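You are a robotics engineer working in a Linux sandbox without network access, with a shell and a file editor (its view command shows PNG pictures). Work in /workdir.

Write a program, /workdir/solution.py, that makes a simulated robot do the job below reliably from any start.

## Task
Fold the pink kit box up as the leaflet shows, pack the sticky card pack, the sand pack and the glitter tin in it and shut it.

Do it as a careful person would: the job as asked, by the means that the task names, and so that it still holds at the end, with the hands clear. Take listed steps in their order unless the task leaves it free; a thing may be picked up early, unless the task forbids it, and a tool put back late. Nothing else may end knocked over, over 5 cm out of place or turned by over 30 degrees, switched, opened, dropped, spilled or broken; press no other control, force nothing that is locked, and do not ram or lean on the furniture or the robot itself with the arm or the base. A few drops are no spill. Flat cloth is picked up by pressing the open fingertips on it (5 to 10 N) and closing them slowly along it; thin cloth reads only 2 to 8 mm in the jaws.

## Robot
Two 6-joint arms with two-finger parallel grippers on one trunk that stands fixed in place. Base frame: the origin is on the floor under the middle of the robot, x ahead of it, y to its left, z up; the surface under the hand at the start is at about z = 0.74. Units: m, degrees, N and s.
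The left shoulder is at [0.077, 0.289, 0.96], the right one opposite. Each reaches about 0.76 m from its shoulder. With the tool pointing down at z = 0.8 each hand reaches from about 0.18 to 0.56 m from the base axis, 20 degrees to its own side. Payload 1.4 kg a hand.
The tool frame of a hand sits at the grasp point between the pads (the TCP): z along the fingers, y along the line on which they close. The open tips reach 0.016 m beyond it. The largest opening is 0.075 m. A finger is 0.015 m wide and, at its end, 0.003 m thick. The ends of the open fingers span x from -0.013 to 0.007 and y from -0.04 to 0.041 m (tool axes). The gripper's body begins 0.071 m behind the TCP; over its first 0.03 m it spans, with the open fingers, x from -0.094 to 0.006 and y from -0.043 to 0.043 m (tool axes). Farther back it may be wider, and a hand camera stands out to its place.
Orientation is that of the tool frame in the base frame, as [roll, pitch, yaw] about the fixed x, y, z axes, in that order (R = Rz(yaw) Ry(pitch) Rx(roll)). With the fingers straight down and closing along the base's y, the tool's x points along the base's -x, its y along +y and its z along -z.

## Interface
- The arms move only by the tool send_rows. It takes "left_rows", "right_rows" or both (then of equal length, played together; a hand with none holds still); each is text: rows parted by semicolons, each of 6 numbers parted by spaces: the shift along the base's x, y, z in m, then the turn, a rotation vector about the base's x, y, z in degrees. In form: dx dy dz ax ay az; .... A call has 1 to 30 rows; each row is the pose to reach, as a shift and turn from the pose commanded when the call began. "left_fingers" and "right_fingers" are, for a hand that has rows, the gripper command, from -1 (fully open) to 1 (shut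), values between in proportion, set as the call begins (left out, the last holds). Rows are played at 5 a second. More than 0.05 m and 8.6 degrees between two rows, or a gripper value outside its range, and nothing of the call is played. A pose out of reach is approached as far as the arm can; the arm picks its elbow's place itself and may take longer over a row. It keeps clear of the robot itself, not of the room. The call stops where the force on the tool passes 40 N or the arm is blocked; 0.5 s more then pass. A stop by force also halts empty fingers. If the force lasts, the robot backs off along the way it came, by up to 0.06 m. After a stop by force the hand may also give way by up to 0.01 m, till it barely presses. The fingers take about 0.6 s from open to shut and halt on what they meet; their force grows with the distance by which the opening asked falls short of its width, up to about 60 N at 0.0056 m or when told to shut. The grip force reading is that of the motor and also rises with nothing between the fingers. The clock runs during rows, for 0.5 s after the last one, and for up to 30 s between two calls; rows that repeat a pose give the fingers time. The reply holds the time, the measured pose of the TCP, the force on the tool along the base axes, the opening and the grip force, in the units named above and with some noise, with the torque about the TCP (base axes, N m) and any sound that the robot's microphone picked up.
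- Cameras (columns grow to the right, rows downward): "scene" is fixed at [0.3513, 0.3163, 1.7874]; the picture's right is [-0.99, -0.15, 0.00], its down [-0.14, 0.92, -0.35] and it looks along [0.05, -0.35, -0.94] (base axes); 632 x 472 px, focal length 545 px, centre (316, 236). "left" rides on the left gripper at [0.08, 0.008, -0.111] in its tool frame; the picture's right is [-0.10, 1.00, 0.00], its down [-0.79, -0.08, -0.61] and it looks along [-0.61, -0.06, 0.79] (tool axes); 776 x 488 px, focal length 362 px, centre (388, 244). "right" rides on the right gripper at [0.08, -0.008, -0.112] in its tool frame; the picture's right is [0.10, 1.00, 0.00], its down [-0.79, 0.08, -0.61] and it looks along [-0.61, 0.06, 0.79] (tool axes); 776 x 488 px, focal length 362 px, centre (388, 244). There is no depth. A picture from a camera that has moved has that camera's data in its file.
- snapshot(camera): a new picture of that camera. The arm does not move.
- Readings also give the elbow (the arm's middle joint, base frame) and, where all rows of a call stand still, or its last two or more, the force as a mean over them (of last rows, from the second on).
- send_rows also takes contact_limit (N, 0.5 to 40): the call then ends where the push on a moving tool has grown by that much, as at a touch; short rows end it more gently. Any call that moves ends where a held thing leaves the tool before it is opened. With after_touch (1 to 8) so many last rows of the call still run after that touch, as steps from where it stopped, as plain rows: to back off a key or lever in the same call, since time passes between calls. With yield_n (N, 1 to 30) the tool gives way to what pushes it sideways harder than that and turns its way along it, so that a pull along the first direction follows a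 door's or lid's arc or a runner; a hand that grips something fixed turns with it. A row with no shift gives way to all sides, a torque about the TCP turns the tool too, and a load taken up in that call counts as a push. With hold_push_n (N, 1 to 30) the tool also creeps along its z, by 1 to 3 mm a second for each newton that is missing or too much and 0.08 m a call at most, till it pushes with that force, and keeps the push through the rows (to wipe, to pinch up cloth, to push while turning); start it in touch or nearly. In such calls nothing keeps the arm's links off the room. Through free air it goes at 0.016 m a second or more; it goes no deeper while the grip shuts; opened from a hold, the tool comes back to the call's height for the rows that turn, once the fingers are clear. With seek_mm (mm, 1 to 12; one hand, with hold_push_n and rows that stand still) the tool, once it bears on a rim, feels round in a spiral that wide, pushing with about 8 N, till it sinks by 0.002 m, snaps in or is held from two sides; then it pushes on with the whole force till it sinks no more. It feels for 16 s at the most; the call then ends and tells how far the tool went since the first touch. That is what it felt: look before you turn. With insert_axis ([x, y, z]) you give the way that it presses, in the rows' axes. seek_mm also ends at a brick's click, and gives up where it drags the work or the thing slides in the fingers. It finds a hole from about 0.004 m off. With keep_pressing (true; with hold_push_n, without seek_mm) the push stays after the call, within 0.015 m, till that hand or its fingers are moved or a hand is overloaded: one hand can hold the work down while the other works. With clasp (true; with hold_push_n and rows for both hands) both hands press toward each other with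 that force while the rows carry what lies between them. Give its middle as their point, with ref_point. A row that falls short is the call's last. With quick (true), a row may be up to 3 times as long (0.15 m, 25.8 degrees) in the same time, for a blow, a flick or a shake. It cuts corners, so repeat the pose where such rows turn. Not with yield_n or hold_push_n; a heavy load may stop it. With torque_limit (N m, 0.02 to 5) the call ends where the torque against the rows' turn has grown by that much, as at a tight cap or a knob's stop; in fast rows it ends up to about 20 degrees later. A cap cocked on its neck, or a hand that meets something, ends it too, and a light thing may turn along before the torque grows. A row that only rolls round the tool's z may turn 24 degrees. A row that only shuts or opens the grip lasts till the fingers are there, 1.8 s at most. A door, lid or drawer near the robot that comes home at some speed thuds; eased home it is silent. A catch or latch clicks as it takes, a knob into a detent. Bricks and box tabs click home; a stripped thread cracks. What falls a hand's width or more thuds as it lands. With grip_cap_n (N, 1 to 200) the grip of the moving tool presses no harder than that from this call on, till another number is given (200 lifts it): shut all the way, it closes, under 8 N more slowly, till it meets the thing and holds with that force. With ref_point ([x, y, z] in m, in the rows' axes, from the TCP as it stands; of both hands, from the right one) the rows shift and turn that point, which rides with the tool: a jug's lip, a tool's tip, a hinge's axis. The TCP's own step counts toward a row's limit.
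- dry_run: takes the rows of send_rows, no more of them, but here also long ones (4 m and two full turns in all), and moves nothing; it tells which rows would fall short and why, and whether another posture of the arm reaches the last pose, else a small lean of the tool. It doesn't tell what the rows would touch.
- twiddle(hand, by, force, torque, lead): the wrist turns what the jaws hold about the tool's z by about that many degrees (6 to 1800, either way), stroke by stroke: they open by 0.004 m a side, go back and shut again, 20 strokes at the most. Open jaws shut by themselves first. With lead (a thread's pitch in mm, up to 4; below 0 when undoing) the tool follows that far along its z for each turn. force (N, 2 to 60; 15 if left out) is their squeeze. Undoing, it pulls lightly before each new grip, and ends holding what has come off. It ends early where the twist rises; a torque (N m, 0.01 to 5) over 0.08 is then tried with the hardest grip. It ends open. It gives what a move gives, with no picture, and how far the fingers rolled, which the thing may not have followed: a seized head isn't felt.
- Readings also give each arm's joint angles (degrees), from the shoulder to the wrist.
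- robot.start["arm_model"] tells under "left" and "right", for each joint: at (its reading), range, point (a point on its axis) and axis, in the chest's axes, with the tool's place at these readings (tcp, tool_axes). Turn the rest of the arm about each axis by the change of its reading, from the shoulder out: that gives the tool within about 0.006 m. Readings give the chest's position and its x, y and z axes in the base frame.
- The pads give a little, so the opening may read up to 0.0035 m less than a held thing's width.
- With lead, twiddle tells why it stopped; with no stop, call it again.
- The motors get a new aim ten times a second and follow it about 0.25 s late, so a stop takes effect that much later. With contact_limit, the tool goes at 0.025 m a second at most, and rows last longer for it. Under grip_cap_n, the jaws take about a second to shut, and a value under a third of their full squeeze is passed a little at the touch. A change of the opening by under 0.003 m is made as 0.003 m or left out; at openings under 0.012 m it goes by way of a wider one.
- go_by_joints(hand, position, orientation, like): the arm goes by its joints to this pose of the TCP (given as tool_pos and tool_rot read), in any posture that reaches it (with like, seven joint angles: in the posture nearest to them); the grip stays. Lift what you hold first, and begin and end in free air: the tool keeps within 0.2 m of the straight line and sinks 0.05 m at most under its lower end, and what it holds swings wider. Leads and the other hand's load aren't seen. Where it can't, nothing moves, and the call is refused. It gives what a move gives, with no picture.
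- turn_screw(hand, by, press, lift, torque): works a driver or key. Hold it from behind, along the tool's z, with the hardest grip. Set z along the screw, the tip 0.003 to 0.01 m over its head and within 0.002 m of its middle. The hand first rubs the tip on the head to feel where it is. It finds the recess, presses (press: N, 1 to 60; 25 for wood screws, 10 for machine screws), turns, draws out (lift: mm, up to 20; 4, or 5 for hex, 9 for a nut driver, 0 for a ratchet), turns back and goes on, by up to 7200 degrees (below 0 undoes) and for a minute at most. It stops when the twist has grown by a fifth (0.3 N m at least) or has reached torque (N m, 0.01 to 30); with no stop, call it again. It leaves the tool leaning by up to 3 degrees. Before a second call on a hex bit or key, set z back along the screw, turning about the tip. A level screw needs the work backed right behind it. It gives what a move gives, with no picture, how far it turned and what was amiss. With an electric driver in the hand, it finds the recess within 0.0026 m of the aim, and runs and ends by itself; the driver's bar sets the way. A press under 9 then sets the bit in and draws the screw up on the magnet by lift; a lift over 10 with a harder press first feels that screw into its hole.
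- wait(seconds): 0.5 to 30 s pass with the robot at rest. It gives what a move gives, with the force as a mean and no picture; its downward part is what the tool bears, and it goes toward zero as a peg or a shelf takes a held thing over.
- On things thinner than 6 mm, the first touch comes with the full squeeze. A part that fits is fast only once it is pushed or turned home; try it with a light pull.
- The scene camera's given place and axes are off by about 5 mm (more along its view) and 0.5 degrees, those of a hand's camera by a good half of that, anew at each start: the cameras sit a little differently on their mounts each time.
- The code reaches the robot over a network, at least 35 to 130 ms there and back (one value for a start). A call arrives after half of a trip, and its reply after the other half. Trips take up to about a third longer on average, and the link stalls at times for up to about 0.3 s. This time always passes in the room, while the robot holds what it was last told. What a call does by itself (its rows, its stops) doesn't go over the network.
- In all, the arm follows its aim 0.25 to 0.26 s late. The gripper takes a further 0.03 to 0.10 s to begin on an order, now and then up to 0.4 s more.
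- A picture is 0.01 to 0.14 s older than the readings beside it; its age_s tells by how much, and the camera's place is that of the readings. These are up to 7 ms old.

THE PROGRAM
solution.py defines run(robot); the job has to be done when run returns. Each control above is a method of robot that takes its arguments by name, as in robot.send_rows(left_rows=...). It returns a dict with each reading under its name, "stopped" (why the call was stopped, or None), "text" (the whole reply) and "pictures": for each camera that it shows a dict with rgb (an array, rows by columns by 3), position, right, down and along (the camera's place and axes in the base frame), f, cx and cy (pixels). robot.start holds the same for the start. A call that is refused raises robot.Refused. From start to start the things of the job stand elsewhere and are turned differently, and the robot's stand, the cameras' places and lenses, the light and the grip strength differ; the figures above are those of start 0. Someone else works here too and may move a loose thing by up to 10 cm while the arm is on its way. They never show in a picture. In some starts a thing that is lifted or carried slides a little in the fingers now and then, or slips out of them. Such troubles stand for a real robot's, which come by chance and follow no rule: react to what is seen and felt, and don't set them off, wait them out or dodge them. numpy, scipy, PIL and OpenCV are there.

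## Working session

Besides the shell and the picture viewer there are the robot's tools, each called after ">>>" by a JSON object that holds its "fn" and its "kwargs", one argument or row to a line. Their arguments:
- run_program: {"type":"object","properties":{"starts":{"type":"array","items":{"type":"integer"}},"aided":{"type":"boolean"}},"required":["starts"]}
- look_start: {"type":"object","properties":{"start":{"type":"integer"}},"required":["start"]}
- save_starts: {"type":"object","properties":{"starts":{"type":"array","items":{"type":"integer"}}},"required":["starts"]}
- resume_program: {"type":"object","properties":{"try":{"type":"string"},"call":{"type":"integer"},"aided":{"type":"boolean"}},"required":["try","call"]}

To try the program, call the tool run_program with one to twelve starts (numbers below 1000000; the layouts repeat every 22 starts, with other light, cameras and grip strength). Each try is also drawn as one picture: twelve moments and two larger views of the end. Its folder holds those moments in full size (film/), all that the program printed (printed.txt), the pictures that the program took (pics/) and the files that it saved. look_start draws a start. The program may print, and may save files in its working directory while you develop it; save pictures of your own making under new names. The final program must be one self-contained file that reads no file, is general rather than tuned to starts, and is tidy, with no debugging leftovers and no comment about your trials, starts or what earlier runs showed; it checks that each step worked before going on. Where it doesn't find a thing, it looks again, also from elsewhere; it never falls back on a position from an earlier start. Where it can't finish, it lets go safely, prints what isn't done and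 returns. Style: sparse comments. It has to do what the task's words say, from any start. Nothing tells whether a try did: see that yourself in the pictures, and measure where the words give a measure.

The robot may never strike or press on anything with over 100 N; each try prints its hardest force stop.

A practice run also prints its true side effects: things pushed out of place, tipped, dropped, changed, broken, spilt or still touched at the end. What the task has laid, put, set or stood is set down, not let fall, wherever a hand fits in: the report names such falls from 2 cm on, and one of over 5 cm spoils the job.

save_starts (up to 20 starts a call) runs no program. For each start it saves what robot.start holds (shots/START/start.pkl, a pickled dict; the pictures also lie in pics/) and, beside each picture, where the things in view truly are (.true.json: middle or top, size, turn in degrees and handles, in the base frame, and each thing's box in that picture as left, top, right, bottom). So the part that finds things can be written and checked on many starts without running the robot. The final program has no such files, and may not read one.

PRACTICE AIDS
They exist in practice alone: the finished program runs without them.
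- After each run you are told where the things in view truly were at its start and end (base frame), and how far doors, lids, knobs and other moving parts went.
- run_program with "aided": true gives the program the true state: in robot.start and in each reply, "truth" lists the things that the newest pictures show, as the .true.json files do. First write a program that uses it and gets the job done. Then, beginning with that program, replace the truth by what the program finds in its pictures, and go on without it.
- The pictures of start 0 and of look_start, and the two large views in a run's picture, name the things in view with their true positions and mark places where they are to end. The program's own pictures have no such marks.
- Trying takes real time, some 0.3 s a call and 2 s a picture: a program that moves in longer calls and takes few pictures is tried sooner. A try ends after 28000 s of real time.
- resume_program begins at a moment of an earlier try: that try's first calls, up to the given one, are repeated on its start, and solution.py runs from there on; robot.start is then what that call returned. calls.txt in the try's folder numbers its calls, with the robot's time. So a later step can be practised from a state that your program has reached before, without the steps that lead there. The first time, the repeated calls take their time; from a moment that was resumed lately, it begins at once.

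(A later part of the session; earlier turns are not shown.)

```bash
cd /workdir && cat src/d_poses.py src/e_sight.py src/f_bench.py
```

```text
def astride(box, panel, angle, camera, lean, along=0, out=22, force=ZERO):
    """The fingers on both faces of a panel; the camera is on that side along its crease, and leans to it."""
    _, crease, way, _ = PANELS[panel]
    line = abs(np.cross(UP, way))
    axes = frame(-way * cos(lean) - line * camera * sin(lean), line * camera)
    return box.bent({panel: angle}).aim(crease + way * out + line * along, axes, panel, force)


def over_side(s, camera, lean, tilt):
    """Tool axes that point down and, by the tilt, inwards over a side of the blank."""
    return frame(-(s * X * sin(tilt) + UP * cos(tilt)) * cos(lean) - Y * camera * sin(lean), Y * camera)


def on_edge(box, s, camera, lean, point, tilt=8, force=ZERO):
    """The outer finger's lowest corner at a point."""
    axes = over_side(s, camera, lean, tilt)
    return box.aim(point, axes, force=force, tip=pad(axes[0, 1] * s, 75) + X * lean / 6000)


def swung(s, angle, radius):
    """A point of the blank when that side is lifted about the other side's crease."""
    return np.array([s * (radius * cos(angle) - 76.5), 0, radius * sin(angle)])


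def lever_poses(box, s, camera, lean):
    side = NAME[s] + 'side'
    return [on_edge(box, s, camera, lean, swung(s, 0, 205)), on_edge(box, s, camera, lean, swung(s, 26, 197), 4, -8 * s * X),
            on_edge(box, s, camera, lean, swung(s, 1, 218), 40),
            astride(box.tipped(NAME[-s] + 'side', 33), side, 12, camera, lean), astride(box, side, 88, camera, lean)]


def leaning(hand, at, tilt, azimuth, roll):
    """Tool axes that lean from the vertical, with the azimuth and the roll reckoned from the way the arm points."""
    outwards = atan2(*(at - arm_base(hand))[1::-1])
    way = rot_z(outwards + azimuth) @ X
    return frame(way * sin(tilt) - UP * cos(tilt), rot_z(outwards + roll) @ -X)


def watching(hand, target, distance, axes):
    """The pose that shows the target in the part of the hand's picture that the fingers leave free."""
    at, camera = camera_mount(hand, ERROR_MEAN)
    return Aim(target - axes @ (camera @ unit([0, -.3, 1]) * distance + at), axes, point=ZERO)


def from_front(tilt):
    return frame([0, sin(tilt), -cos(tilt)], X)


def from_behind(tilt, skew=0):
    return rot_z(-skew) @ frame([0, -sin(tilt), -cos(tilt)], X)


def on_ear(box, s, end, angle, off=5):
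    """The shut fingers against the outer face of an ear."""
    ear = NAME[s] + END[end] + 'ear'
    at = box.bent({ear: angle}).at((s * 97.5, end * 106, -off), ear)
    return Aim(at, box.R @ frame([0, -end * sin(42), -cos(42)], end * Y))


def behind(box, angles, panel, y, axes, push, ahead=3):
    """The shut fingers against the outer face of a panel, with the box bent to these angles."""
    bent = box.bent(angles)
    return Aim(bent.at((0, y, -1.2), panel), box.R @ axes, bent.place(panel)[1][:, 2] * push,
               pad(axes[2, 1], 2 * ahead))


def behind_front(box, angle):
    return behind(box, {'front wall': angle, 'wall top': 0, 'inner wall': 0}, 'front wall', -147, from_front(57),
                  min(4, angle / 6))


def behind_lid(box, wall, lid, reach, push=2):
    tilt = np.interp(wall + lid, [100, 165], [55, 25])
    return behind(box, {'back wall': wall, 'lid': lid}, 'lid', 114 + reach, from_behind(tilt, tilt * 25 / 55), push,
                  np.interp(wall + lid, [110, 150], [3, -1]))


def rolling(box, angle):
    """One finger rolls the inner wall over by this angle; the other comes to back the front wall. Also the gap."""
    top = min(.6 * angle, 88)
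    bent = box.bent({'front wall': 90, 'wall top': top, 'inner wall': angle - top})
    at = box.local(bent.at((0, -148, -1.2), 'inner wall'))
    span = at[1] + 70.2 + np.interp(angle, [75, 110], [9, 0])
    tilt = np.clip(atan2(at[2] - 21, span), 0, 57)
    gap = span / cos(tilt)
    inner = 300 / (34 if angle < 130 else 27)
    outer = max(0, (300 - inner * (27 + 7 * cos(angle - top) + 45 * cos(angle))) / 21)
    axes = from_front(tilt)
    return box.aim(at, axes, force=[0, inner * cos(angle) + .7 * outer * (angle > 100), -inner * sin(angle)],
                   tip=pad(axes[1, 1] + axes[2, 1], gap + np.interp(angle, [20, 60], [6, 0]))), gap


def backing_front(box, off):
    """The lower finger of the open hand behind the front wall, and the upper one over the inner wall."""
    return box.aim((0, -70.2 - off, 25 - off / 5), from_front(45), tip=pad(-from_front(45)[2, 1], 62))


def on_wing(box, s, angle):
    return astride(box, NAME[s] + 'lid wing', angle, 1, 68, 26, 24)


def on_flap(box, wall, angle):
    return astride(box.bent({'back wall': wall}), 'lid flap', angle, 1, 30, 0, 19)


def finger_end(y):
    return np.array([1, y, 16]) / 1000


def on_rim(box, up=0, y=-65, force=ZERO):
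    return box.aim((0, y, 47 + up), from_front(45), force=force, tip=finger_end(-5))


def spanning(box, wall, lid, push=0):
    """The upper finger of the open hand pushes the lid, so that the lower one comes to lie behind the back wall."""
    angle = wall + lid
    at = box.bent({'back wall': wall, 'lid': lid}).at((0, 114 + np.interp(angle, [130, 155], [62, 61]), -1.2), 'lid')
    return box.aim(box.local(at), from_behind(min(187 - angle, 56), np.interp(angle, [100, 140], [20, 0])),
                   force=push * np.array([0, -sin(angle), cos(angle) - .25]), tip=finger_end(34.5))


def backing(box, y=64.2, force=ZERO):
    return box.aim((0, y, 34), from_behind(45), force=force, tip=finger_end(-33))


def tucking(box, wall, angle, beyond, off=0, push=0):
    """The lower finger stands beyond the flap's crease by so much, while the upper one lies on the lid."""
    tilt = max(33, 281 - 1.6 * angle)
    aim = box.bent({'back wall': wall, 'lid': angle - wall}).aim(
        (0, 242 + beyond, 21.7 - off), frame([0, -sin(tilt), cos(tilt)], X), 'lid', tip=finger_end(21))
    return aim.moved(force=push * unit(box.at((0, 70, 40)) - aim.p) - 2 * UP * (push > 0))


def on_lid(box, up, finger=0):
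    return box.aim((0, -40, 46.2 + up), from_front(0), tip=finger_end(-finger))


class Grip(namedtuple('Grip', 'arm s camera lean along', defaults=[0])):
    """A way for a hand to hold the box: by a side, or by the front wall where s is 0."""

    def pose(self, box, angle=88):
        if self.s:
            return astride(box, NAME[self.s] + 'side', angle, self.camera, self.lean, self.along, 23)
        return box.aim((self.along, -65.5, 24), frame([-self.camera * sin(self.lean), 0, -cos(self.lean)], X * self.camera))

    def approach(self, box):
        """The poses above the panel, before it and astride it."""
        aim = self.pose(box, np.clip(box.angles[NAME[self.s] + 'side'], 36, 88) if self.s else 88)
        return [aim.back(35).lifted(25), aim.back(35), aim]

    def scoop(self, box):
        """The same for a side that lies nearly flat, with the lower finger along the table."""
        axes = self.pose(box, 36).R
        low = Aim(box.at((self.s * 103.5, self.along, 3)), axes, point=pad(-axes[2, 1], 26))
        before = low.moved(box.R[:, 0] * self.s * .028)
        return [before.lifted(60), before.lifted(4), low]


FIXED = np.full(6 + len(CREASES), .001)


def share(box, views):
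    shown, matched = agreement(box, views)
    return matched.sum() / max(shown.sum(), 25)


def merit(box, views):
    shown, matched = agreement(box, views)
    return np.sum(matched - .6 * shown)


def doubtful(box, views, creases, least):
    """Whether the views bear out less than this part of what hangs on the creases."""
    panels = MOVES[:, [CREASES.index(crease) for crease in creases]].any(1)
    shown, matched = [each[panels].sum() for each in agreement(box, views)]
    return shown >= 8 and matched < least * shown


class Sight:
    """Takes the pictures, and learns from views of the flat blank how the arms and the cameras truly stand."""

    def __init__(self, link, arms):
        self.link, self.arms, self.balance = link, arms, {}
        scene = link.robot.start['pictures']['scene']
        self.scene = np.array(scene['position']), np.transpose([scene[axis] for axis in ('right', 'down', 'along')])
        # Both arms' errors, the scene camera's shift and turn, and the blank's pose.
        self.state = np.r_[ERROR_MEAN, ERROR_MEAN, np.zeros(9)]
        self.spread = np.diag(np.r_[ERROR_SD, ERROR_SD, 4, 4, 7, .4, .4, .4, 1, 1, 1] ** 2)

    def error(self, arm, state):
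        return state[26 * self.arms.index(arm):][:26]

    def camera(self, arm, q, state):
        if arm is None:
            return self.scene[0] + state[52:55] / 1000, turn(state[55:58]) @ self.scene[1]
        return camera_pose(arm.hand, q, self.error(arm, state))

    def blank(self, state):
        return Box.lying(*state[58:60] / 1000, state[60])

    def view(self, arm=None):
        name, q = (arm.hand, arm.flexed()) if arm else ('scene', None)
        view = View(self.link.robot.snapshot(camera=name)['pictures'][name], *self.camera(arm, q, self.state),
                    np.vstack([each.body() for each in self.arms]), np.tile(RADII, 2), self.balance.get(name))
        self.balance[name], view.arm, view.q = view.balance, arm, q
        return view

    def slopes(self, residual, state):
        miss = residual(state)
        return miss, np.transpose([(miss - residual(state + step)) * 100 for step in np.eye(len(state)) / 100])

    def update(self, residual, noise):
        state = self.state
        for _ in range(3):
            miss, J = self.slopes(residual, state)
            miss = miss + J @ (state - self.state)
            weight = np.linalg.inv(J @ self.spread @ J.T + noise)
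            gain = self.spread @ J.T @ weight
            state = self.state + gain @ miss
        if miss @ weight @ miss > 60:
            return False
        self.state, self.spread = state, self.spread - gain @ J @ self.spread
        for arm in self.arms:
            arm.error = self.error(arm, state)
            arm.aim = Aim(*true_pose(arm.hand, arm.wanted, arm.error), point=ZERO)
        return True

    def place_blank(self, box):
        self.state[58:] = *box.centre[:2] * 1000, box.yaw()
        self.spread[58:], self.spread[:, 58:] = 0, 0
        self.spread[58:, 58:] = np.diag([900, 900, 50])

    def learn(self, view):
        """Learns from where a view shows the blank; tells whether it did show it about there."""
        blank = self.blank(self.state)

        def residual(state):
            now, (position, axes) = self.blank(state), self.camera(view.arm, view.q, state)
            return np.r_[(now.at(blank.local(view.position)) - position) * 1000,
                         turn_of(now.R @ blank.R.T @ view.axes @ axes.T)]
        view.position, view.axes = view.given = self.camera(view.arm, view.q, self.state)
        J = self.slopes(residual, self.state)[1]
        sd = np.sqrt(np.diag(J @ self.spread @ J.T)).clip(max=[12] * 3 + [3] * 3) + np.repeat([4, .8], 3)
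        if view.arm and sd[3:].max() > 2.2:
            seen = search_box(view, blank, .06, blank.yaw() + np.arange(-12, 13, 3))
            view.given = blank.at(seen.local(view.position)), blank.R @ seen.R.T @ view.axes
        information = fit_box(blank, [view], FIXED, [sd], 10)[2][-6:, -6:]
        noise = np.linalg.inv(information + np.diag((3 * sd) ** -2)) + np.diag(np.repeat([.4, .1], 3) ** 2)
        return share(blank, [view]) > .6 and self.update(residual, noise)

    def learn_mount(self, arm, views):
        """Learns from the open fingers' tips how the camera sits on the hand."""
        def tips(state):
            at, axes = camera_mount(arm.hand, self.error(arm, state))
            points = (np.array([[.0048, -.0399, .0149], [.0048, .0399, .0149]]) - at) @ axes
            return points[:, :2] / points[:, 2:] * views[0].f + views[0].middle
        seen = finger_tips(views, tips(self.state))
        self.update(lambda state: (seen - tips(state)).ravel(), np.eye(4) * .7)

    @staticmethod
    def find(guess, views, otherwise, fast, moved):
        """The box as the views show it, or None. Creases that aren't fast may stand in one of the other ways."""
        def fit(box, changed, moved):
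            sd = [.01 if crease in fast else 10 if crease in changed else
                  4 if crease == 'back wall' and box.angles[crease] > 10 else 1.5 for crease in CREASES]
            shakes = [np.repeat([1.5, .06] if view.arm is None else [.7, .12] if view is views[0] else [2, .4], 3)
                      for view in views]
            return fit_box(box, views, np.r_[moved, moved, .3, .4, .4, moved / 2, sd], shakes)[0]

        def better(*boxes):
            return max(boxes, key=lambda each: merit(each, views))
        changed = set().union(*otherwise)
        box = fit(guess, changed, moved)
        if share(box, views) < .6 and not all(view.arm for view in views):
            for view in views:
                view.position, view.axes = view.given
            found = [fit(search_box(view, guess, .16, guess.yaw() + np.arange(-60, 61, 5)), changed, 6) for view in views]
            box = fit(better(box, *found), changed, 2)
        for angles in otherwise:
            if doubtful(box, views, angles, .8):
                box = better(box, fit(box.bent(angles), angles, 2))
        for crease in CREASES:
            least = .85 if crease in changed else .45 * (box.angles[crease] < 60)
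            if crease not in fast and doubtful(box, views, [crease], least):
                other = fit(search_crease(box, views, crease, range(-15, 131, 3)), (), 2)
                box = other if merit(other, views) > merit(box, views) + 3 else box
        return box.level() if share(box, views) > .55 else None


# The part of the table that the box may sweep, and the places for the work on it.
ZONE = np.array([[.15, -.36], [.61, .29]])
MIDDLE = (.415, -.015, 180)
WING_PLACE = {-1: (.48, -.01, 148), 1: (.49, .06, 172)}


def zoned(box, corners):
    """The box shifted by the least into the zone."""
    points = (box.centre + corners @ box.R.T)[:, :2]
    shift = (ZONE[0] - points.min(0)).clip(min=0) + (ZONE[1] - points.max(0)).clip(max=0)
    return Box(box.centre + np.r_[shift, 0], box.R, box.angles)


class Bench:
    """The arms at the table: their ways through free air, their looks and their touches."""

    def __init__(self, robot):
        self.link = Link(robot)
        self.arms = self.left, self.right = self.link.arms
        self.sight = Sight(self.link, self.arms)
        self.box, self.otherwise, self.fast, self.items = None, [], set(), {}
        self.random = np.random.default_rng(0)

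    def other(self, arm):
        return self.left if arm is self.right else self.right

    def resting(self, arm):
        axes = frame([.13, -.4 * SIDE[arm.hand], -.9], np.array([-.3, SIDE[arm.hand], 0]))
        return Aim([.33, .3 * SIDE[arm.hand], .95], axes, point=ZERO)

    def aside(self, arm):
        return Aim([.25, .52 * SIDE[arm.hand], .97], DOWN, point=ZERO)

    def way(self, arm, aim, gap):
        """Joint angles that lead to the aim clear of everything."""
        beside, ends = self.other(arm).body(), [arm.wanted, arm.solve(aim)]

        def clearances(q):
            points = arm.body(q, gap)
            box = np.min(self.box.distance(points) - RADII) if self.box else 1
            return points, np.array([room(points, self.link.far) + .01, np.min(points[:, 2] - RADII) - TABLE - .015,
                                     apart(points, beside) - .015, box])
        tight = [clearances(q) for q in ends]

        @cache
        def clear(a, b):
            number = int(abs(nodes[b] - nodes[a]).max() / 2) + 2
            for t in self.random.permutation(number + 1) / number:
                points, gaps = clearances(nodes[a] + (nodes[b] - nodes[a]) * t)
                need = np.min([least - .002 + .12 * norm(points - at)[:FINGERS].min() for at, least in tight], 0)
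                if np.any(gaps < need.clip(max=.014)):
                    return False
            return True
        vias = [self.resting(arm), self.aside(arm)]
        for end in (arm.aim, aim):
            vias += [end.lifted(40), end.lifted(90), end.back(45), end.back(45).lifted(60)]
            vias += [Aim(np.r_[end.p[:2] * part + arm_base(arm.hand)[:2] * (1 - part), z],
                         leaning(arm.hand, end.p, 25, 0, 0)) for part, z in product((.75, 1), (.9, 1))]
        nodes = ends + [q for q in map(arm.joints_for, vias) if within_limits(q)]
        others = range(2, len(nodes))
        routes = [(0, *middle, 1) for number in range(4) for middle in permutations(others, number)]
        lengths = cdist(nodes, nodes) + 15
        for route in sorted(routes, key=lambda route: lengths[route[:-1], route[1:]].sum()):
            if all(map(clear, route, route[1:])):
                return [nodes[k] for k in route[1:]]
        raise Failed('the %s hand has no free way' % arm.hand)

    def go(self, arm, aim, grip=None):
        arm.follow(self.way(arm, aim, max(arm.gap(), grip or 0)), aim, grip, grip_cap_n=200)

    def rest(self, *arms):
        for arm in arms:
            if norm(arm.aim.tcp() - self.resting(arm).p) > .03:
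                self.go(arm, self.resting(arm))
            if arm.adrift:
                self.link.anchor(arm)
                arm.forget()

    def expect(self, angles, *otherwise):
        """Notes how creases should stand now, and how else they may."""
        self.otherwise += [*otherwise, {crease: self.box.angles[crease] for crease in angles}]
        self.box = self.box.bent(angles)

    def look(self, *arms, moved=4):
        """Finds the box again in these hands' pictures, of which the first counts most; None is the scene camera."""
        views = [self.sight.view(arm) for arm in arms]
        box = self.sight.find(self.box, views, self.otherwise, self.fast, moved)
        if box is None and None not in arms:
            box = self.sight.find(self.box, views + [self.sight.view()], self.otherwise, self.fast, 10)
        if box is None:
            raise Failed('the box isn\'t seen')
        self.box = box

    def inspect(self):
        self.rest(*self.arms)
        self.look(None, *self.arms, moved=8)
        self.otherwise.clear()

    def reach(self, arm, pose, grip=None):
        """Goes to a pose near the box and looks from there; follows the box if it has been moved."""
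        helping = [self.other(arm)] * self.near_box(self.other(arm))
        for _ in range(3):
            self.go(arm, pose(), grip)
            self.look(arm, *helping)
            if norm(pose().p - arm.aim.p) < .02:
                return
        raise Failed('the box doesn\'t stay in its place')

    def land(self, arm, aim):
        """Lowers the fingers till they bear on what lies about at the aim; gives the aim at that height."""
        arm.move(aim.lifted(6))
        arm.settle()
        arm.move(aim.lifted(-3.5), step=.003)
        for _ in range(5):
            height = arm.where()[2]
            if height - arm.aim.p[2] > .0016:
                return aim.lifted((height - aim.p[2]) * 1000 + .3)
            arm.move(arm.aim.lifted(-2))
        raise Failed('there is nothing under the fingers')

    def pinch(self, arm, least=1, most=5):
        arm.grip(0)
        if not least < arm.gap() < most:
            raise Failed('the %s hand missed its grip' % arm.hand)

    def release(self, arm, gap=26, back=55):
        arm.move(arm.aim.moved())
        arm.grip(gap, grip_cap_n=200)
        arm.move(arm.aim.back(back))

    def near_box(self, arm):
        return bool(self.box and np.min(self.box.distance(arm.body()) - RADII) < .02)

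    def let_go(self):
        """Takes both hands off whatever they touch."""
        for arm in self.arms:
            with suppress(Failed):
                arm.forget()
                if self.near_box(arm) or arm.aim.p[2] < TABLE + .06:
                    arm.move(arm.aim)
                    arm.grip(min(75, arm.gap() + 22), grip_cap_n=200)
                    arm.move(max([arm.aim.back(50), arm.aim.back(30).lifted(35), arm.aim.lifted(50)],
                                 key=lambda aim: arm.ease([aim]) > -3))
        for arm in self.arms:
            with suppress(Failed):
                self.rest(arm)

    def find_blank(self):
        middle = Box.lying(.42, -.03, 0)
        for arm in (None, *self.arms):
            if arm:
                self.go(arm, self.resting(arm))
            view = self.sight.view(arm)
            box = search_box(view, middle, .24, range(0, 360, 5))
            box = fit_box(box, [view], np.r_[8, 8, FIXED[2:5], 4, FIXED[6:]], [np.repeat([5, 1.5 if arm else .3], 3)])[0]
            if share(box, [view]) > .5:
                self.box = box.level()
                self.sight.place_blank(self.box)
                self.sight.learn(view)
                return view
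        raise Failed('the blank isn\'t seen')

    def viewpoints(self, arm, number):
        """Poses that show the blank, with joint angles as unlike as can be."""
        options, beside = [], self.other(arm).body()
        for x, y, distance, tilt, azimuth, roll in self.random.uniform(
                [-50, -80, .2, 0, -100, -100], [50, 170, .36, 55, 100, 100], (500, 6)):
            target = self.box.at((x, y, 0))
            aim = watching(arm.hand, target, distance, leaning(arm.hand, target, tilt, azimuth, roll))
            q, points = arm.posed(aim, 75)
            if (arm.ease([aim], 75, beside) > 8 and np.min(points[:, 2] - RADII) > TABLE + .055
                    and points[len(HAND) - 1, 2] > TABLE + .62 * distance):
                options.append((q, aim))
        chosen = [max(options, key=lambda option: option[1].p[2] - .2 * option[1].R[2, 2])]
        while len(chosen) < number:
            chosen.append(max(options, key=lambda option: min(norm((option[0] - q) * [2, 2, 2, 1, 1, .6]) for q, _ in chosen)))
        return [aim for _, aim in chosen]

    def survey(self):
        for arm in self.arms:
            self.go(arm, self.aside(arm), 75)
        for arm in self.arms:
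            self.sight.view(arm)
        self.find_blank()
        for arm in self.arms:
            views, learned = [], 0
            for aim in self.viewpoints(arm, 11):
                with suppress(Failed):
                    self.go(arm, aim)
                    arm.settle()
                    views.append(self.sight.view(arm))
                    if self.sight.learn(views[-1]):
                        learned += 1
                    else:
                        self.go(arm, self.aside(arm))
                        self.find_blank()
                if learned == 7:
                    break
            if learned < 4:
                raise Failed('the %s hand\'s camera doesn\'t show the blank' % arm.hand)
            self.sight.learn_mount(arm, views)
            self.box = self.sight.blank(self.sight.state)
            self.go(arm, self.aside(arm))
```

```bash
cd /workdir && cat src/g_fold.py
```

```text
# How the front wall may stand after a try: locked, sprung back from that, or only raised.
FRONT_WALLS = [dict(zip(('front wall', 'wall top', 'inner wall'), angles))
               for angles in ((89, 80, 99), (52, 52, 60), (52, 50, 44), (52, 40, 10), (58, 4, 4))]
LOCKED = {**FRONT_WALLS[0], **{name + panel: 89 for name in NAME.values() for panel in ('side', 'front ear')}}
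LEANS = [(0, 0), *product((18, 36), (0, -45, 45, -90, 90))]


def best(options):
    return max(options, key=lambda option: option[0], default=(-np.inf, None))


def ranked(options):
    return sorted(options, key=lambda option: -option[0])


def offset(place, goal):
    """How far a place is from another; up to 1 it is there."""
    return max(np.hypot(place[0] - goal[0], place[1] - goal[1]) / .018, abs(wrap(place[2] - goal[2])) / 5)


@cache
def strain(grip, place, act, angle=84):
    """What an act of a grip costs with the box at a place; more the nearer the arm is to its limits."""
    box = Box.lying(*place, {name + 'side': max(angle, 48) for name in NAME.values()})
    poses = {'take': lambda: grip.approach(box) + [grip.pose(box)] + grip.scoop(box) * (angle <= 30),
             'carry': lambda: [grip.pose(box).lifted(10)],
             'release': lambda: [grip.pose(box).back(55)],
             'fold': lambda: [grip.pose(box, 153), grip.pose(box, 120)]}[act]()
    ease = grip.arm.ease(poses, 30 if act in ('take', 'release') else 5, least=0) - (2 if act == 'fold' else 0)
    return np.inf if ease <= 0 else max(0, 10 - ease) ** 2 / 10 + 3 * max(0, 4 - ease) ** 2


class Carrier(Bench):
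    """Takes the box by a wall and turns it to where the hands can work on it."""

    def angle(self, crease):
        return self.box.angles[crease]

    def corners(self):
        return self.box.local(np.vstack(self.box.outlines())) / 1000

    def open_sides(self):
        return tuple(s for s in NAME if self.angle(NAME[s] + 'side') < 68)

    def grips(self):
        if self.angle('inner wall') > 60:
            return [Grip(arm, 0, camera, lean) for arm, camera, lean in product(self.arms, (1, -1), (8, 24))]
        return [Grip(arm, s, camera, lean) for arm, s, camera, lean in product(self.arms, NAME, (1, -1), (10, 27, 39))
                if lean < 30 or s not in self.open_sides()]

    def neighbours(self, goal):
        """Places for the box, each with those that it can go on to; from outside the zone it first goes straight in."""
        corners, start = self.corners(), self.box.lie()
        grid = product(np.arange(.34, .54, .03), np.arange(-.13, .13, .04), range(-180, 180, 15))
        places = {tuple(np.round(zoned(Box.lying(*place), corners).lie(), 2)) for place in grid}
        way = np.array(zoned(self.box, corners).lie()) - start
        entry = [tuple(start + way * t) for t in np.linspace(0, 1, int(norm(way[:2]) / .04 + 1.8))]
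        places = np.array([*places, goal, entry[-1]])
        steps = np.hypot(cdist(places[:, :2], places[:, :2]) / .04, wrap(places[:, None, 2] - places[:, 2]) / 15)
        near = {tuple(place): [(tuple(places[k]), row[k]) for k in np.nonzero(row < 1.5)[0]] for place, row in zip(places, steps)}
        return {**near, **{place: [(then, 1)] for place, then in zip(entry, entry[1:])}}

    def strokes(self, goal, held, last):
        """The states by which the box gets to the goal with its sides folded: place, grip and open sides."""
        near, grips, order = self.neighbours(goal), self.grips() + [last] * bool(last), count()
        low = {s: 12 if self.angle(NAME[s] + 'side') <= 30 else 45 for s in NAME}
        queue, seen = [(0, 0, 0, [(self.box.lie(), held, self.open_sides())])], set()
        while queue:
            _, _, cost, path = heappop(queue)
            place, grip, flat = state = path[-1]
            if state in seen:
                continue
            seen.add(state)
            if not flat and grip == last and (place == goal or len(path) < 3 and offset(place, goal) < .4):
                return path
            if grip is None:
                moves = [((place, each, flat), 30 + strain(each, place, 'take', low[each.s] if each.s in flat else 84))
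                         for each in grips]
            else:
                moves = [((other, grip, flat), step * (1 + strain(grip, other, 'carry') / 3)) for other, step in near[place] if step]
                moves.append(((place, None, flat), strain(grip, place, 'release')))
                if grip.s in flat:
                    moves.append(((place, grip, tuple(s for s in flat if s != grip.s)), strain(grip, place, 'fold')))
            for state, step in moves:
                if step < np.inf and state not in seen:
                    ahead = abs(wrap(state[0][2] - goal[2])) / 15 + 30 * sum(s != (state[1] or [0, 0])[1] for s in state[2])
                    heappush(queue, (cost + step + ahead, next(order), cost + step, path + [state]))
        raise Failed('no hand can bring the box to its place')

    def carry(self, grip, places):
        arm, route = grip.arm, [Box.lying(*place, self.box.angles) for place in places]
        if len(route) > 1:
            lift = 6 if self.angle('back wall') > 20 else 14
            self.box = route[len(route) // 2]
            arm.move(arm.aim.lifted(lift), *[grip.pose(box).lifted(lift) for box in route], step=.025, holding=True)
            self.box = route[-1]
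            arm.settle()
            arm.move(grip.pose(self.box))

    def scoop(self, grip):
        """Bends up a side that lies too low for a deep grip."""
        arm = grip.arm
        self.reach(arm, lambda: grip.scoop(self.box)[0], 26)
        _, before, under = grip.scoop(self.box)
        arm.move(before)
        arm.settle()
        arm.move(under, step=.015)
        arm.move(grip.pose(self.box, 36), grip=0, step=.005)
        self.pinch(arm)
        self.expect({NAME[grip.s] + 'side': 48})
        arm.move(*[grip.pose(self.box, angle).lifted(9) for angle in (50, 75, 100, 75)], grip.pose(self.box, 48).lifted(3), step=.01)
        self.release(arm, 30, 40)

    def take(self, grip, press=0):
        arm = grip.arm
        if grip.s and self.angle(NAME[grip.s] + 'side') <= 30:
            self.scoop(grip)
        self.reach(arm, lambda: grip.approach(self.box)[0], 30)
        _, before, around = grip.approach(self.box)
        arm.move(before)
        arm.move(around, step=.015)
        arm.settle()
        self.pinch(arm, *((1, 5) if grip.s else (5, 12)))
        arm.move(grip.pose(self.box).pressing(press), step=.01)

    def overfold(self, grip):
        grip.arm.move(*[grip.pose(self.box, angle).pressing(3) for angle in np.linspace(88, 151, 8)])
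        self.link.wait(3)
        grip.arm.move(*[grip.pose(self.box, angle) for angle in np.linspace(151, 88, 5)])
        self.expect({NAME[grip.s] + 'side': 84, **{NAME[grip.s] + end + 'ear': -9 for end in END.values()}})

    def stroke(self, goal, grip=None, last=None):
        """Does what one grip can do towards the goal; tells whether it still holds the box, as the last grip does."""
        if grip is None:
            grip = self.strokes(goal, None, last)[1][1]
            self.take(grip)
        path = self.strokes(goal, grip, last)
        held = list(takewhile(lambda state: state[1], path))
        for k, (_, states) in enumerate(groupby(held, lambda state: state[2])):
            if k:
                self.overfold(grip)
            self.carry(grip, [state[0] for state in states])
        if len(held) < len(path):
            self.release(grip.arm)
        return len(held) == len(path)

    def bring(self, goal, last=None, slack=1):
        for _ in range(6):
            if not last and offset(self.box.lie(), goal) <= slack or self.stroke(goal, last=last):
                return
            self.inspect()
        raise Failed('the box doesn\'t get to its place')

    def hold_at(self, goal, lean, along=0):
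        """The left hand takes the front wall and holds the box down at this place."""
        self.bring(goal, Grip(self.left, 0, 1, lean, along))
        self.left.move(self.left.aim.pressing(6))


class Folder(Carrier):
    """The folds, in the leaflet's order. Card springs back, so each is bent well past its angle."""

    def lever_plan(self, box):
        """The easiest way for one hand to lift a side's edge while the other holds the opposite side down."""
        options, found = [], (0, None)
        for arm, s, camera, lean in product(self.arms, NAME, (1, -1), (0, 12, -12, 25)):
            poses = lever_poses(box, s, camera, lean)
            cost = abs(lean) / 6 + 100 * max(0, .3 - poses[0].p[0]) + self.random.uniform(0, .5)
            options.append((min(arm.ease(poses, 75, least=0), 14) - cost, Grip(arm, s, camera, lean), poses))
        for ease, grip, poses in ranked(options)[:5]:
            if ease <= found[0]:
                break
            holder, shapes = self.other(grip.arm), [grip.arm.shapes(pose, 75) for pose in poses[:4]]
            for y, (tilt, azimuth), roll in product((0, -30, 30), LEANS, (0, -60, 60)):
                at = box.at((-93 * grip.s, y, 1.2))
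                aim = Aim(at, leaning(holder.hand, at, tilt, azimuth, roll), -18 * UP)
                value = min(holder.ease([aim, aim.lifted(50)], 0, least=0), ease) - abs(y) / 10
                if value > found[0]:
                    holding = holder.shapes(aim, 0)
                    value = min(value, *(500 * between(holding, each) - 8 for each in shapes))
                    found = best([found, (value, (grip, box.local(at), box.R.T @ aim.R))])
        return found

    @staticmethod
    def dragging(arm, points, rolls=(0,)):
        """The easiest axes for a fingertip that goes along these points, and their ease."""
        path = [points[0] + UP * .06, *points, points[-1] + UP * .06]
        leans = [(tilt + abs(roll) / 9, leaning(arm.hand, points[len(points) // 2], tilt, azimuth, roll))
                 for (tilt, azimuth), roll in product([*LEANS, (50, 0), (18, 180), (36, 180)], rolls)]
        return best((min(arm.ease([Aim(at, axes) for at in path], 0, least=0), 12) - tilt / 12, axes) for tilt, axes in leans)

    def drag(self):
        """Turns the flat blank under a fingertip of each hand till it is easier to lift."""
        corners, (x, y, yaw) = self.corners(), self.box.lie()
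        spots = sorted([(0, -30, 1.2), (0, 170, 1.2)], key=lambda spot: -self.box.at(spot)[1])
        options = []
        for spin, goal_y in product((-65, -45, 45, 65), (-.07, 0, .07)):
            boxes = [self.box] + [zoned(Box.lying(x + (.42 - x) * t, y + (goal_y - y) * t, yaw + spin * t), corners)
                                  for t in np.linspace(.1, 1, 10)]
            eases, leans = zip(*[self.dragging(arm, [box.at(spot) for box in boxes[::2]]) for arm, spot in zip(self.arms, spots)])
            if min(eases) > 0:
                gap = min(between(*[arm.shapes(Aim(box.at(spot), axes), 0) for arm, spot, axes in zip(self.arms, spots, leans)])
                          for box in boxes[::2])
                ease = min(self.lever_plan(boxes[7])[0], *eases, 500 * gap - 12)
                options.append((ease - abs(spin) / 30 - 10 * abs(goal_y - y), (boxes, leans)))
        if not options:
            raise Failed('the hands can\'t turn the blank')
        boxes, leans = best(options)[1]
        paths = []
        for arm, spot, axes in zip(self.arms, spots, leans):
            self.reach(arm, lambda: Aim(self.box.at(spot), axes).lifted(60), 0)
            start = self.land(arm, Aim(self.box.at(spot), axes))
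            arm.move(start.pressing(9))
            shifts = np.array([box.at(spot) - boxes[0].at(spot) for box in boxes])
            pulls = 5.4 * unit(np.gradient(shifts, axis=0)) - 9 * UP
            paths.append([start.moved(shift, pull) for shift, pull in zip(shifts, pulls)] + [start.moved(shifts[-1])])
        self.link.together(*self.arms, zip(*paths), .012)
        self.box = boxes[7]
        self.link.together(*self.arms, [[arm.aim.lifted(60) for arm in self.arms]])

    def lever(self, grip, hold_at, hold_axes):
        """Lifts a side's edge with a fingertip, bends the opposite crease by it, and grips the raised side."""
        arm, holder, s = grip.arm, self.other(grip.arm), grip.s

        def edge(point, tilt=8, force=ZERO):
            return on_edge(self.box, s, grip.camera, grip.lean, point, tilt, force)
        self.reach(holder, lambda: self.box.aim(hold_at, hold_axes).lifted(50), 0)
        held = self.land(holder, self.box.aim(hold_at, hold_axes)).pressing(18)
        holder.move(held)
        self.reach(arm, lambda: edge((128 * s, 0, 60)), 75)
        landed = self.land(arm, edge((128 * s, 0, -1.2)))
        inwards = -s * self.box.R[:, 0]
        arm.move(*[landed.moved(inwards * .007, inwards * push - 2.5 * UP) for push in (2, 4, 6, 8, 8)], step=.003)
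        touch = np.array([self.box.local(arm.where())[0], 0, self.box.local(landed.p)[2]])
        arm.take_aim(edge(touch, force=-8 * s * X - 2.5 * UP))

        def lifting(angle, push=8):
            along, across = np.array([s * cos(angle), 0, sin(angle)]), np.array([-s * sin(angle), 0, cos(angle)])
            aim = edge(touch + (along - s * X) * 197.5, np.interp(angle, [12, 26], [8, 4]), across * min(1, angle / 20) - along * push)
            return aim, held.moved(force=held.force - .4 * aim.force * [1, 1, 0])
        self.link.together(arm, holder, [lifting(0)])
        self.link.together(arm, holder, map(lifting, np.r_[.6, 1.2, 2, 3.2, 4.6, np.linspace(7, 26, 9)]))
        self.link.wait(2)
        slid = norm(arm.where() - arm.aim.p) > .01
        self.link.together(arm, holder, [lifting(12), lifting(10, 0), (edge(touch + (20 * s, 0, 35)), held)], step=.015)
        if slid:
            raise Failed('the fingertip slid off the blank\'s edge')
        arm.move(*[edge(swung(s, angle, radius), 40, UP * angle / 8)
                   for angle, radius in ((8, 222), (1, 215), (1, 182), (10, 178), (20, 178), (31, 178))], step=.02)
        flat, opposite = self.box, NAME[-s] + 'side'
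        arm.move(grip.pose(flat.tipped(opposite, 34), 12).pressing(-4), step=.012, grip=0)
        self.link.wait(1.5)
        self.pinch(arm)
        self.box = flat.tipped(opposite, 34)
        holder.move(held.moved(), held.back(60))
        self.rest(holder)
        self.box = flat
        self.expect({opposite: 14, NAME[s] + 'side': 45})
        arm.move(*[grip.pose(flat.tipped(opposite, 34 * (1 - t)), 12 + 76 * t) for t in np.linspace(.2, 1, 5)], step=.02)

    def fold_sides(self):
        lower, higher = sorted(self.angle(name + 'side') for name in NAME.values())
        if lower > 6 or higher > 30:
            return self.stroke(MIDDLE)
        ease, plan = self.lever_plan(self.box)
        if ease < 2:
            return self.drag()
        self.lever(*plan)
        self.stroke(MIDDLE, plan[0])

    def open_ears(self):
        return [(s, end) for end, s in product((1, -1), NAME) if self.angle(NAME[s] + END[end] + 'ear') < 72]

    def fold_ears(self):
        s, end = self.open_ears()[0]
        arm = self.right if end > 0 else self.left
        self.bring(MIDDLE)
        self.take(Grip(self.other(arm), s, -end, 30, -40 if end > 0 else 30), 8)

        def pushing(angle, off=5):
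            return on_ear(self.box.bent({NAME[s] + 'side': 88}), s, end, angle, off)
        self.reach(arm, lambda: pushing(-11, 14).lifted(45), 0)
        arm.move(pushing(-11, 14), *map(pushing, np.linspace(-11, 159 + 2 * end, 18)))
        self.expect({NAME[s] + END[end] + 'ear': 90})
        self.link.wait(2.5)
        arm.move(*map(pushing, (135, 115, 95, 75)), pushing(75).lifted(50))
        self.release(self.other(arm))

    def front_locked(self):
        return self.angle('front wall') > 80 and self.angle('wall top') + self.angle('inner wall') > 150

    def lift_under(self, holder, arm, axes, outside, inside, lift):
        """The holder lifts the box, the other hand's shut fingers go under its end, and the box is set down on them."""
        held = holder.aim
        self.reach(arm, lambda: self.box.aim((0, outside, 70), axes), 0)
        holder.move(held.lifted(lift), step=.02, holding=True)
        arm.move(self.box.aim((0, outside, 8), axes))
        arm.settle()
        arm.move(self.box.aim((0, inside, 8), axes))
        holder.move(held.moved(), held, step=.01)

    def raise_front(self):
        """Stands the front wall up, with the left hand behind it; gives how far the inner wall is rolled over."""
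        arm, holder = self.left, self.right
        raised, rolled = self.angle('front wall'), self.angle('wall top') + self.angle('inner wall')
        if raised > 25 and rolled > 35:
            self.reach(arm, lambda: backing_front(self.box, 35).back(45), 62)
            arm.move(backing_front(self.box, 35), backing_front(self.box, 0).moved(force=self.box.R[:, 1] * 5), step=.012)
            self.expect({'front wall': 86})
            return 105 if rolled > 85 else 75
        if raised < 25:
            self.lift_under(holder, arm, from_front(57), -195, -150, 40)
        else:
            self.reach(arm, lambda: behind_front(self.box, raised - 15).back(40), 0)
        arm.move(*[behind_front(self.box, angle) for angle in range(15, 91, 15) if angle > raised - 25], step=.02)
        self.expect({'front wall': 86, 'wall top': 6, 'inner wall': 6})
        self.look(arm, holder, moved=3)
        return 0

    def fold_front(self):
        self.bring(MIDDLE)
        self.take(Grip(self.right, 1, 1, 30, 30), 8)
        self.roll_in(self.raise_front())

    def roll_in(self, start):
        arm = self.left
        self.expect(*FRONT_WALLS)
        for angle in range(start, 166, 15):
            aim, gap = rolling(self.box, angle)
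            arm.move(aim, grip=gap, step=.006)
        for _ in range(3):
            if self.seat_tabs():
                break
        self.release(arm, 30, 50)
        self.release(self.right)
        self.note_lock()

    def seat_tabs(self):
        """Squeezes the tabs over their slots, then eases the grip so that it drags them down; tells if they caught."""
        arm, closed = self.left, rolling(self.box, 180)[0]
        closed = closed.lifted(min(0, arm.where()[2] - closed.p[2]) * 1000)
        for pull, cap in ((4, 30), (10, 50), (16, 50)):
            arm.move(closed.pressing(-pull), grip=0, grip_cap_n=cap)
            arm.grip(0)
            if arm.gap() < 10:
                break
        closed = closed.lifted((arm.where()[2] - closed.p[2]) * 1000)
        arm.move(closed, closed.pressing(22))
        for cap in (24, 18, 15, 12, 9):
            if not self.tabs_home():
                arm.grip(0, grip_cap_n=cap)
        arm.move(closed.lifted((arm.where()[2] - closed.p[2]) * 1000), grip=0, grip_cap_n=4)
        arm.grip(0)
        return arm.gap() < 11

    def note_lock(self):
        if self.tabs_home():
            self.fast = set(LOCKED)
            self.box = self.box.bent(LOCKED)
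            self.otherwise.clear()

    def press_tabs(self):
        arm = self.left

        def on_top():
            return self.box.aim((0, -65.5, 47), frame(-UP, X))
        self.bring(MIDDLE, slack=3)
        self.reach(arm, lambda: on_top().lifted(35), 0)
        landed = self.land(arm, on_top())
        for push in (12, 19, 25, 30, 34):
            if not self.tabs_home():
                arm.move(*[landed.pressing(push)] * 3)
        arm.move(landed, landed.lifted(40))
        self.note_lock()

    def tabs_home(self):
        return self.link.sounds.count('click') >= 2

    def raise_back(self):
        arm = self.right
        self.hold_at(MIDDLE, 8)
        self.lift_under(self.left, arm, from_behind(55, 25), 300, 255, 35)
        arm.move(*[behind_lid(self.box, *angles, 143, 1.6) for angles in (
            (12, 8), (30, 13), (45, 14), (60, 15), (75, 16), (90, 18), (70, 10))],
                 behind_lid(self.box, 45, 2, 143, 0), behind_lid(self.box, 28, 0, 143, 0), step=.025)
        self.expect({'back wall': 36, 'lid': 2})
        arm.move(arm.aim.back(50))
        self.release(self.left, 30, 50)

    def bend(self, pose, start, peak, rest):
        """The right hand takes a panel of the lid, bends it over and lets it come back."""
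        arm = self.right
        self.reach(arm, lambda: pose(start).back(50), 32 if start < 45 else 18)
        arm.move(pose(start).back(35))
        arm.move(pose(start), step=.02)
        arm.settle()
        self.pinch(arm)
        arm.move(*map(pose, np.linspace(start, peak, 12)[1:]))
        self.link.wait(2.5)
        arm.move(*map(pose, np.linspace(peak, rest, 5)))
        self.release(arm, 24, 45)

    def open_wings(self):
        return [s for s in NAME if self.angle(NAME[s] + 'lid wing') < 73]

    def fold_wings(self):
        if self.angle('back wall') < 16:
            return self.raise_back()
        s = self.open_wings()[0]
        wing = NAME[s] + 'lid wing'
        self.hold_at(WING_PLACE[s], 16)
        self.bend(lambda angle: on_wing(self.box, s, angle), max(20, self.angle(wing)), 156, 88)
        self.expect({wing: 87})
        self.release(self.left, 30, 50)

    def fold_flap(self):
        if self.angle('back wall') < 16:
            return self.raise_back()
        self.hold_at(MIDDLE, 8, -25)
        self.bend(lambda angle: on_flap(self.box, np.interp(angle, [0, 90], [self.angle('back wall'), 20]), angle),
                  self.angle('lid flap'), 122, 70)
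        self.expect({'lid flap': 69, 'back wall': 28})
        self.release(self.left, 30, 50)

    def shut(self):
        arm, backer = self.left, self.right
        self.bring(MIDDLE)
        self.reach(arm, lambda: on_rim(self.box, 40), 10)
        arm.move(self.land(arm, on_rim(self.box)).moved(force=self.box.R @ [0, 5, -20]))
        held = arm.aim

        def under_lid():
            return behind_lid(self.box, max(self.angle('back wall') - 14, 8), 0, 112, 0)
        self.reach(backer, lambda: under_lid().back(50), 0)
        box = self.box
        backer.move(under_lid(), *[behind_lid(box, *angles, 112) for angles in ((35, 6), (50, 10), (62, 12))], step=.025)
        backer.move(*[spanning(box, *angles, 4) for angles in ((60, 8), (75, 12), (90, 16), (90, 32), (90, 45))], step=.012, grip=66)
        backer.move(backing(box, force=[0, -2, -4]), step=.008)
        self.expect({'back wall': 90, 'lid': 45})
        arm.move(held.moved(), on_rim(box, 10), on_rim(box, 14, -105), step=.015)
        above = tucking(box, 90, 135, 22, -9)
        arm.move(above.moved(box.R @ [0, -.07, .02]), grip=42)
        self.look(arm, moved=5)
        box, backed = self.box, backer.aim
        above = tucking(box, 90, 135, 22, -9)
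        arm.move(above.lifted(20))
        arm.move(above, tucking(box, 89, 157, 20), step=.01)
        arm.settle()
        for angle, beyond, push in ((157, 8, 2), (157, 2, 4), (157, -4, 5), (162, -5, 5), (167, -5, 5), (168, 14, 0)):
            aim = tucking(box, 88, angle, beyond, push=push)
            self.link.together(arm, backer, [(aim if push else aim.pressing(3), backed.moved(force=box.R[:, 1] * -max(push, 1)))], .006)
        self.box = Box(box.at((0, -7, 0)), box.R, box.angles)
        self.expect({'back wall': 89, 'lid': 90, 'lid flap': 91, 'wall top': 89, 'inner wall': 90})
        arm.move(on_lid(self.box, 14, 22).pressing(3), step=.005)
        self.press_home(22)
        backer.move(backing(box, 84), backing(box, 84).back(50))
        arm.move(on_lid(self.box, 50, 22), step=.015)

    def press_home(self, finger):
        """The left hand presses the lid till it lies level with the walls."""
        arm, level = self.left, on_lid(self.box, 0, finger)
        for push in range(4, 32, 3):
            arm.move(*[level.pressing(push)] * 2, step=.005)
            if arm.where()[2] < level.p[2] + .0005:
                break
        self.link.wait(2)

    def press_lid(self):
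        self.reach(self.left, lambda: on_lid(self.box, 55), 0)
        self.left.move(on_lid(self.box, 20))
        self.press_home(0)
        self.expect({'back wall': 89, 'lid': 91})
        self.left.move(on_lid(self.box, 50), step=.015)

    def lid_gap(self):
        """By how many degrees the lid stands open."""
        return 180 - self.angle('back wall') - self.angle('lid')

    def tucked(self):
        return self.angle('back wall') > 80 and self.lid_gap() < 11
```

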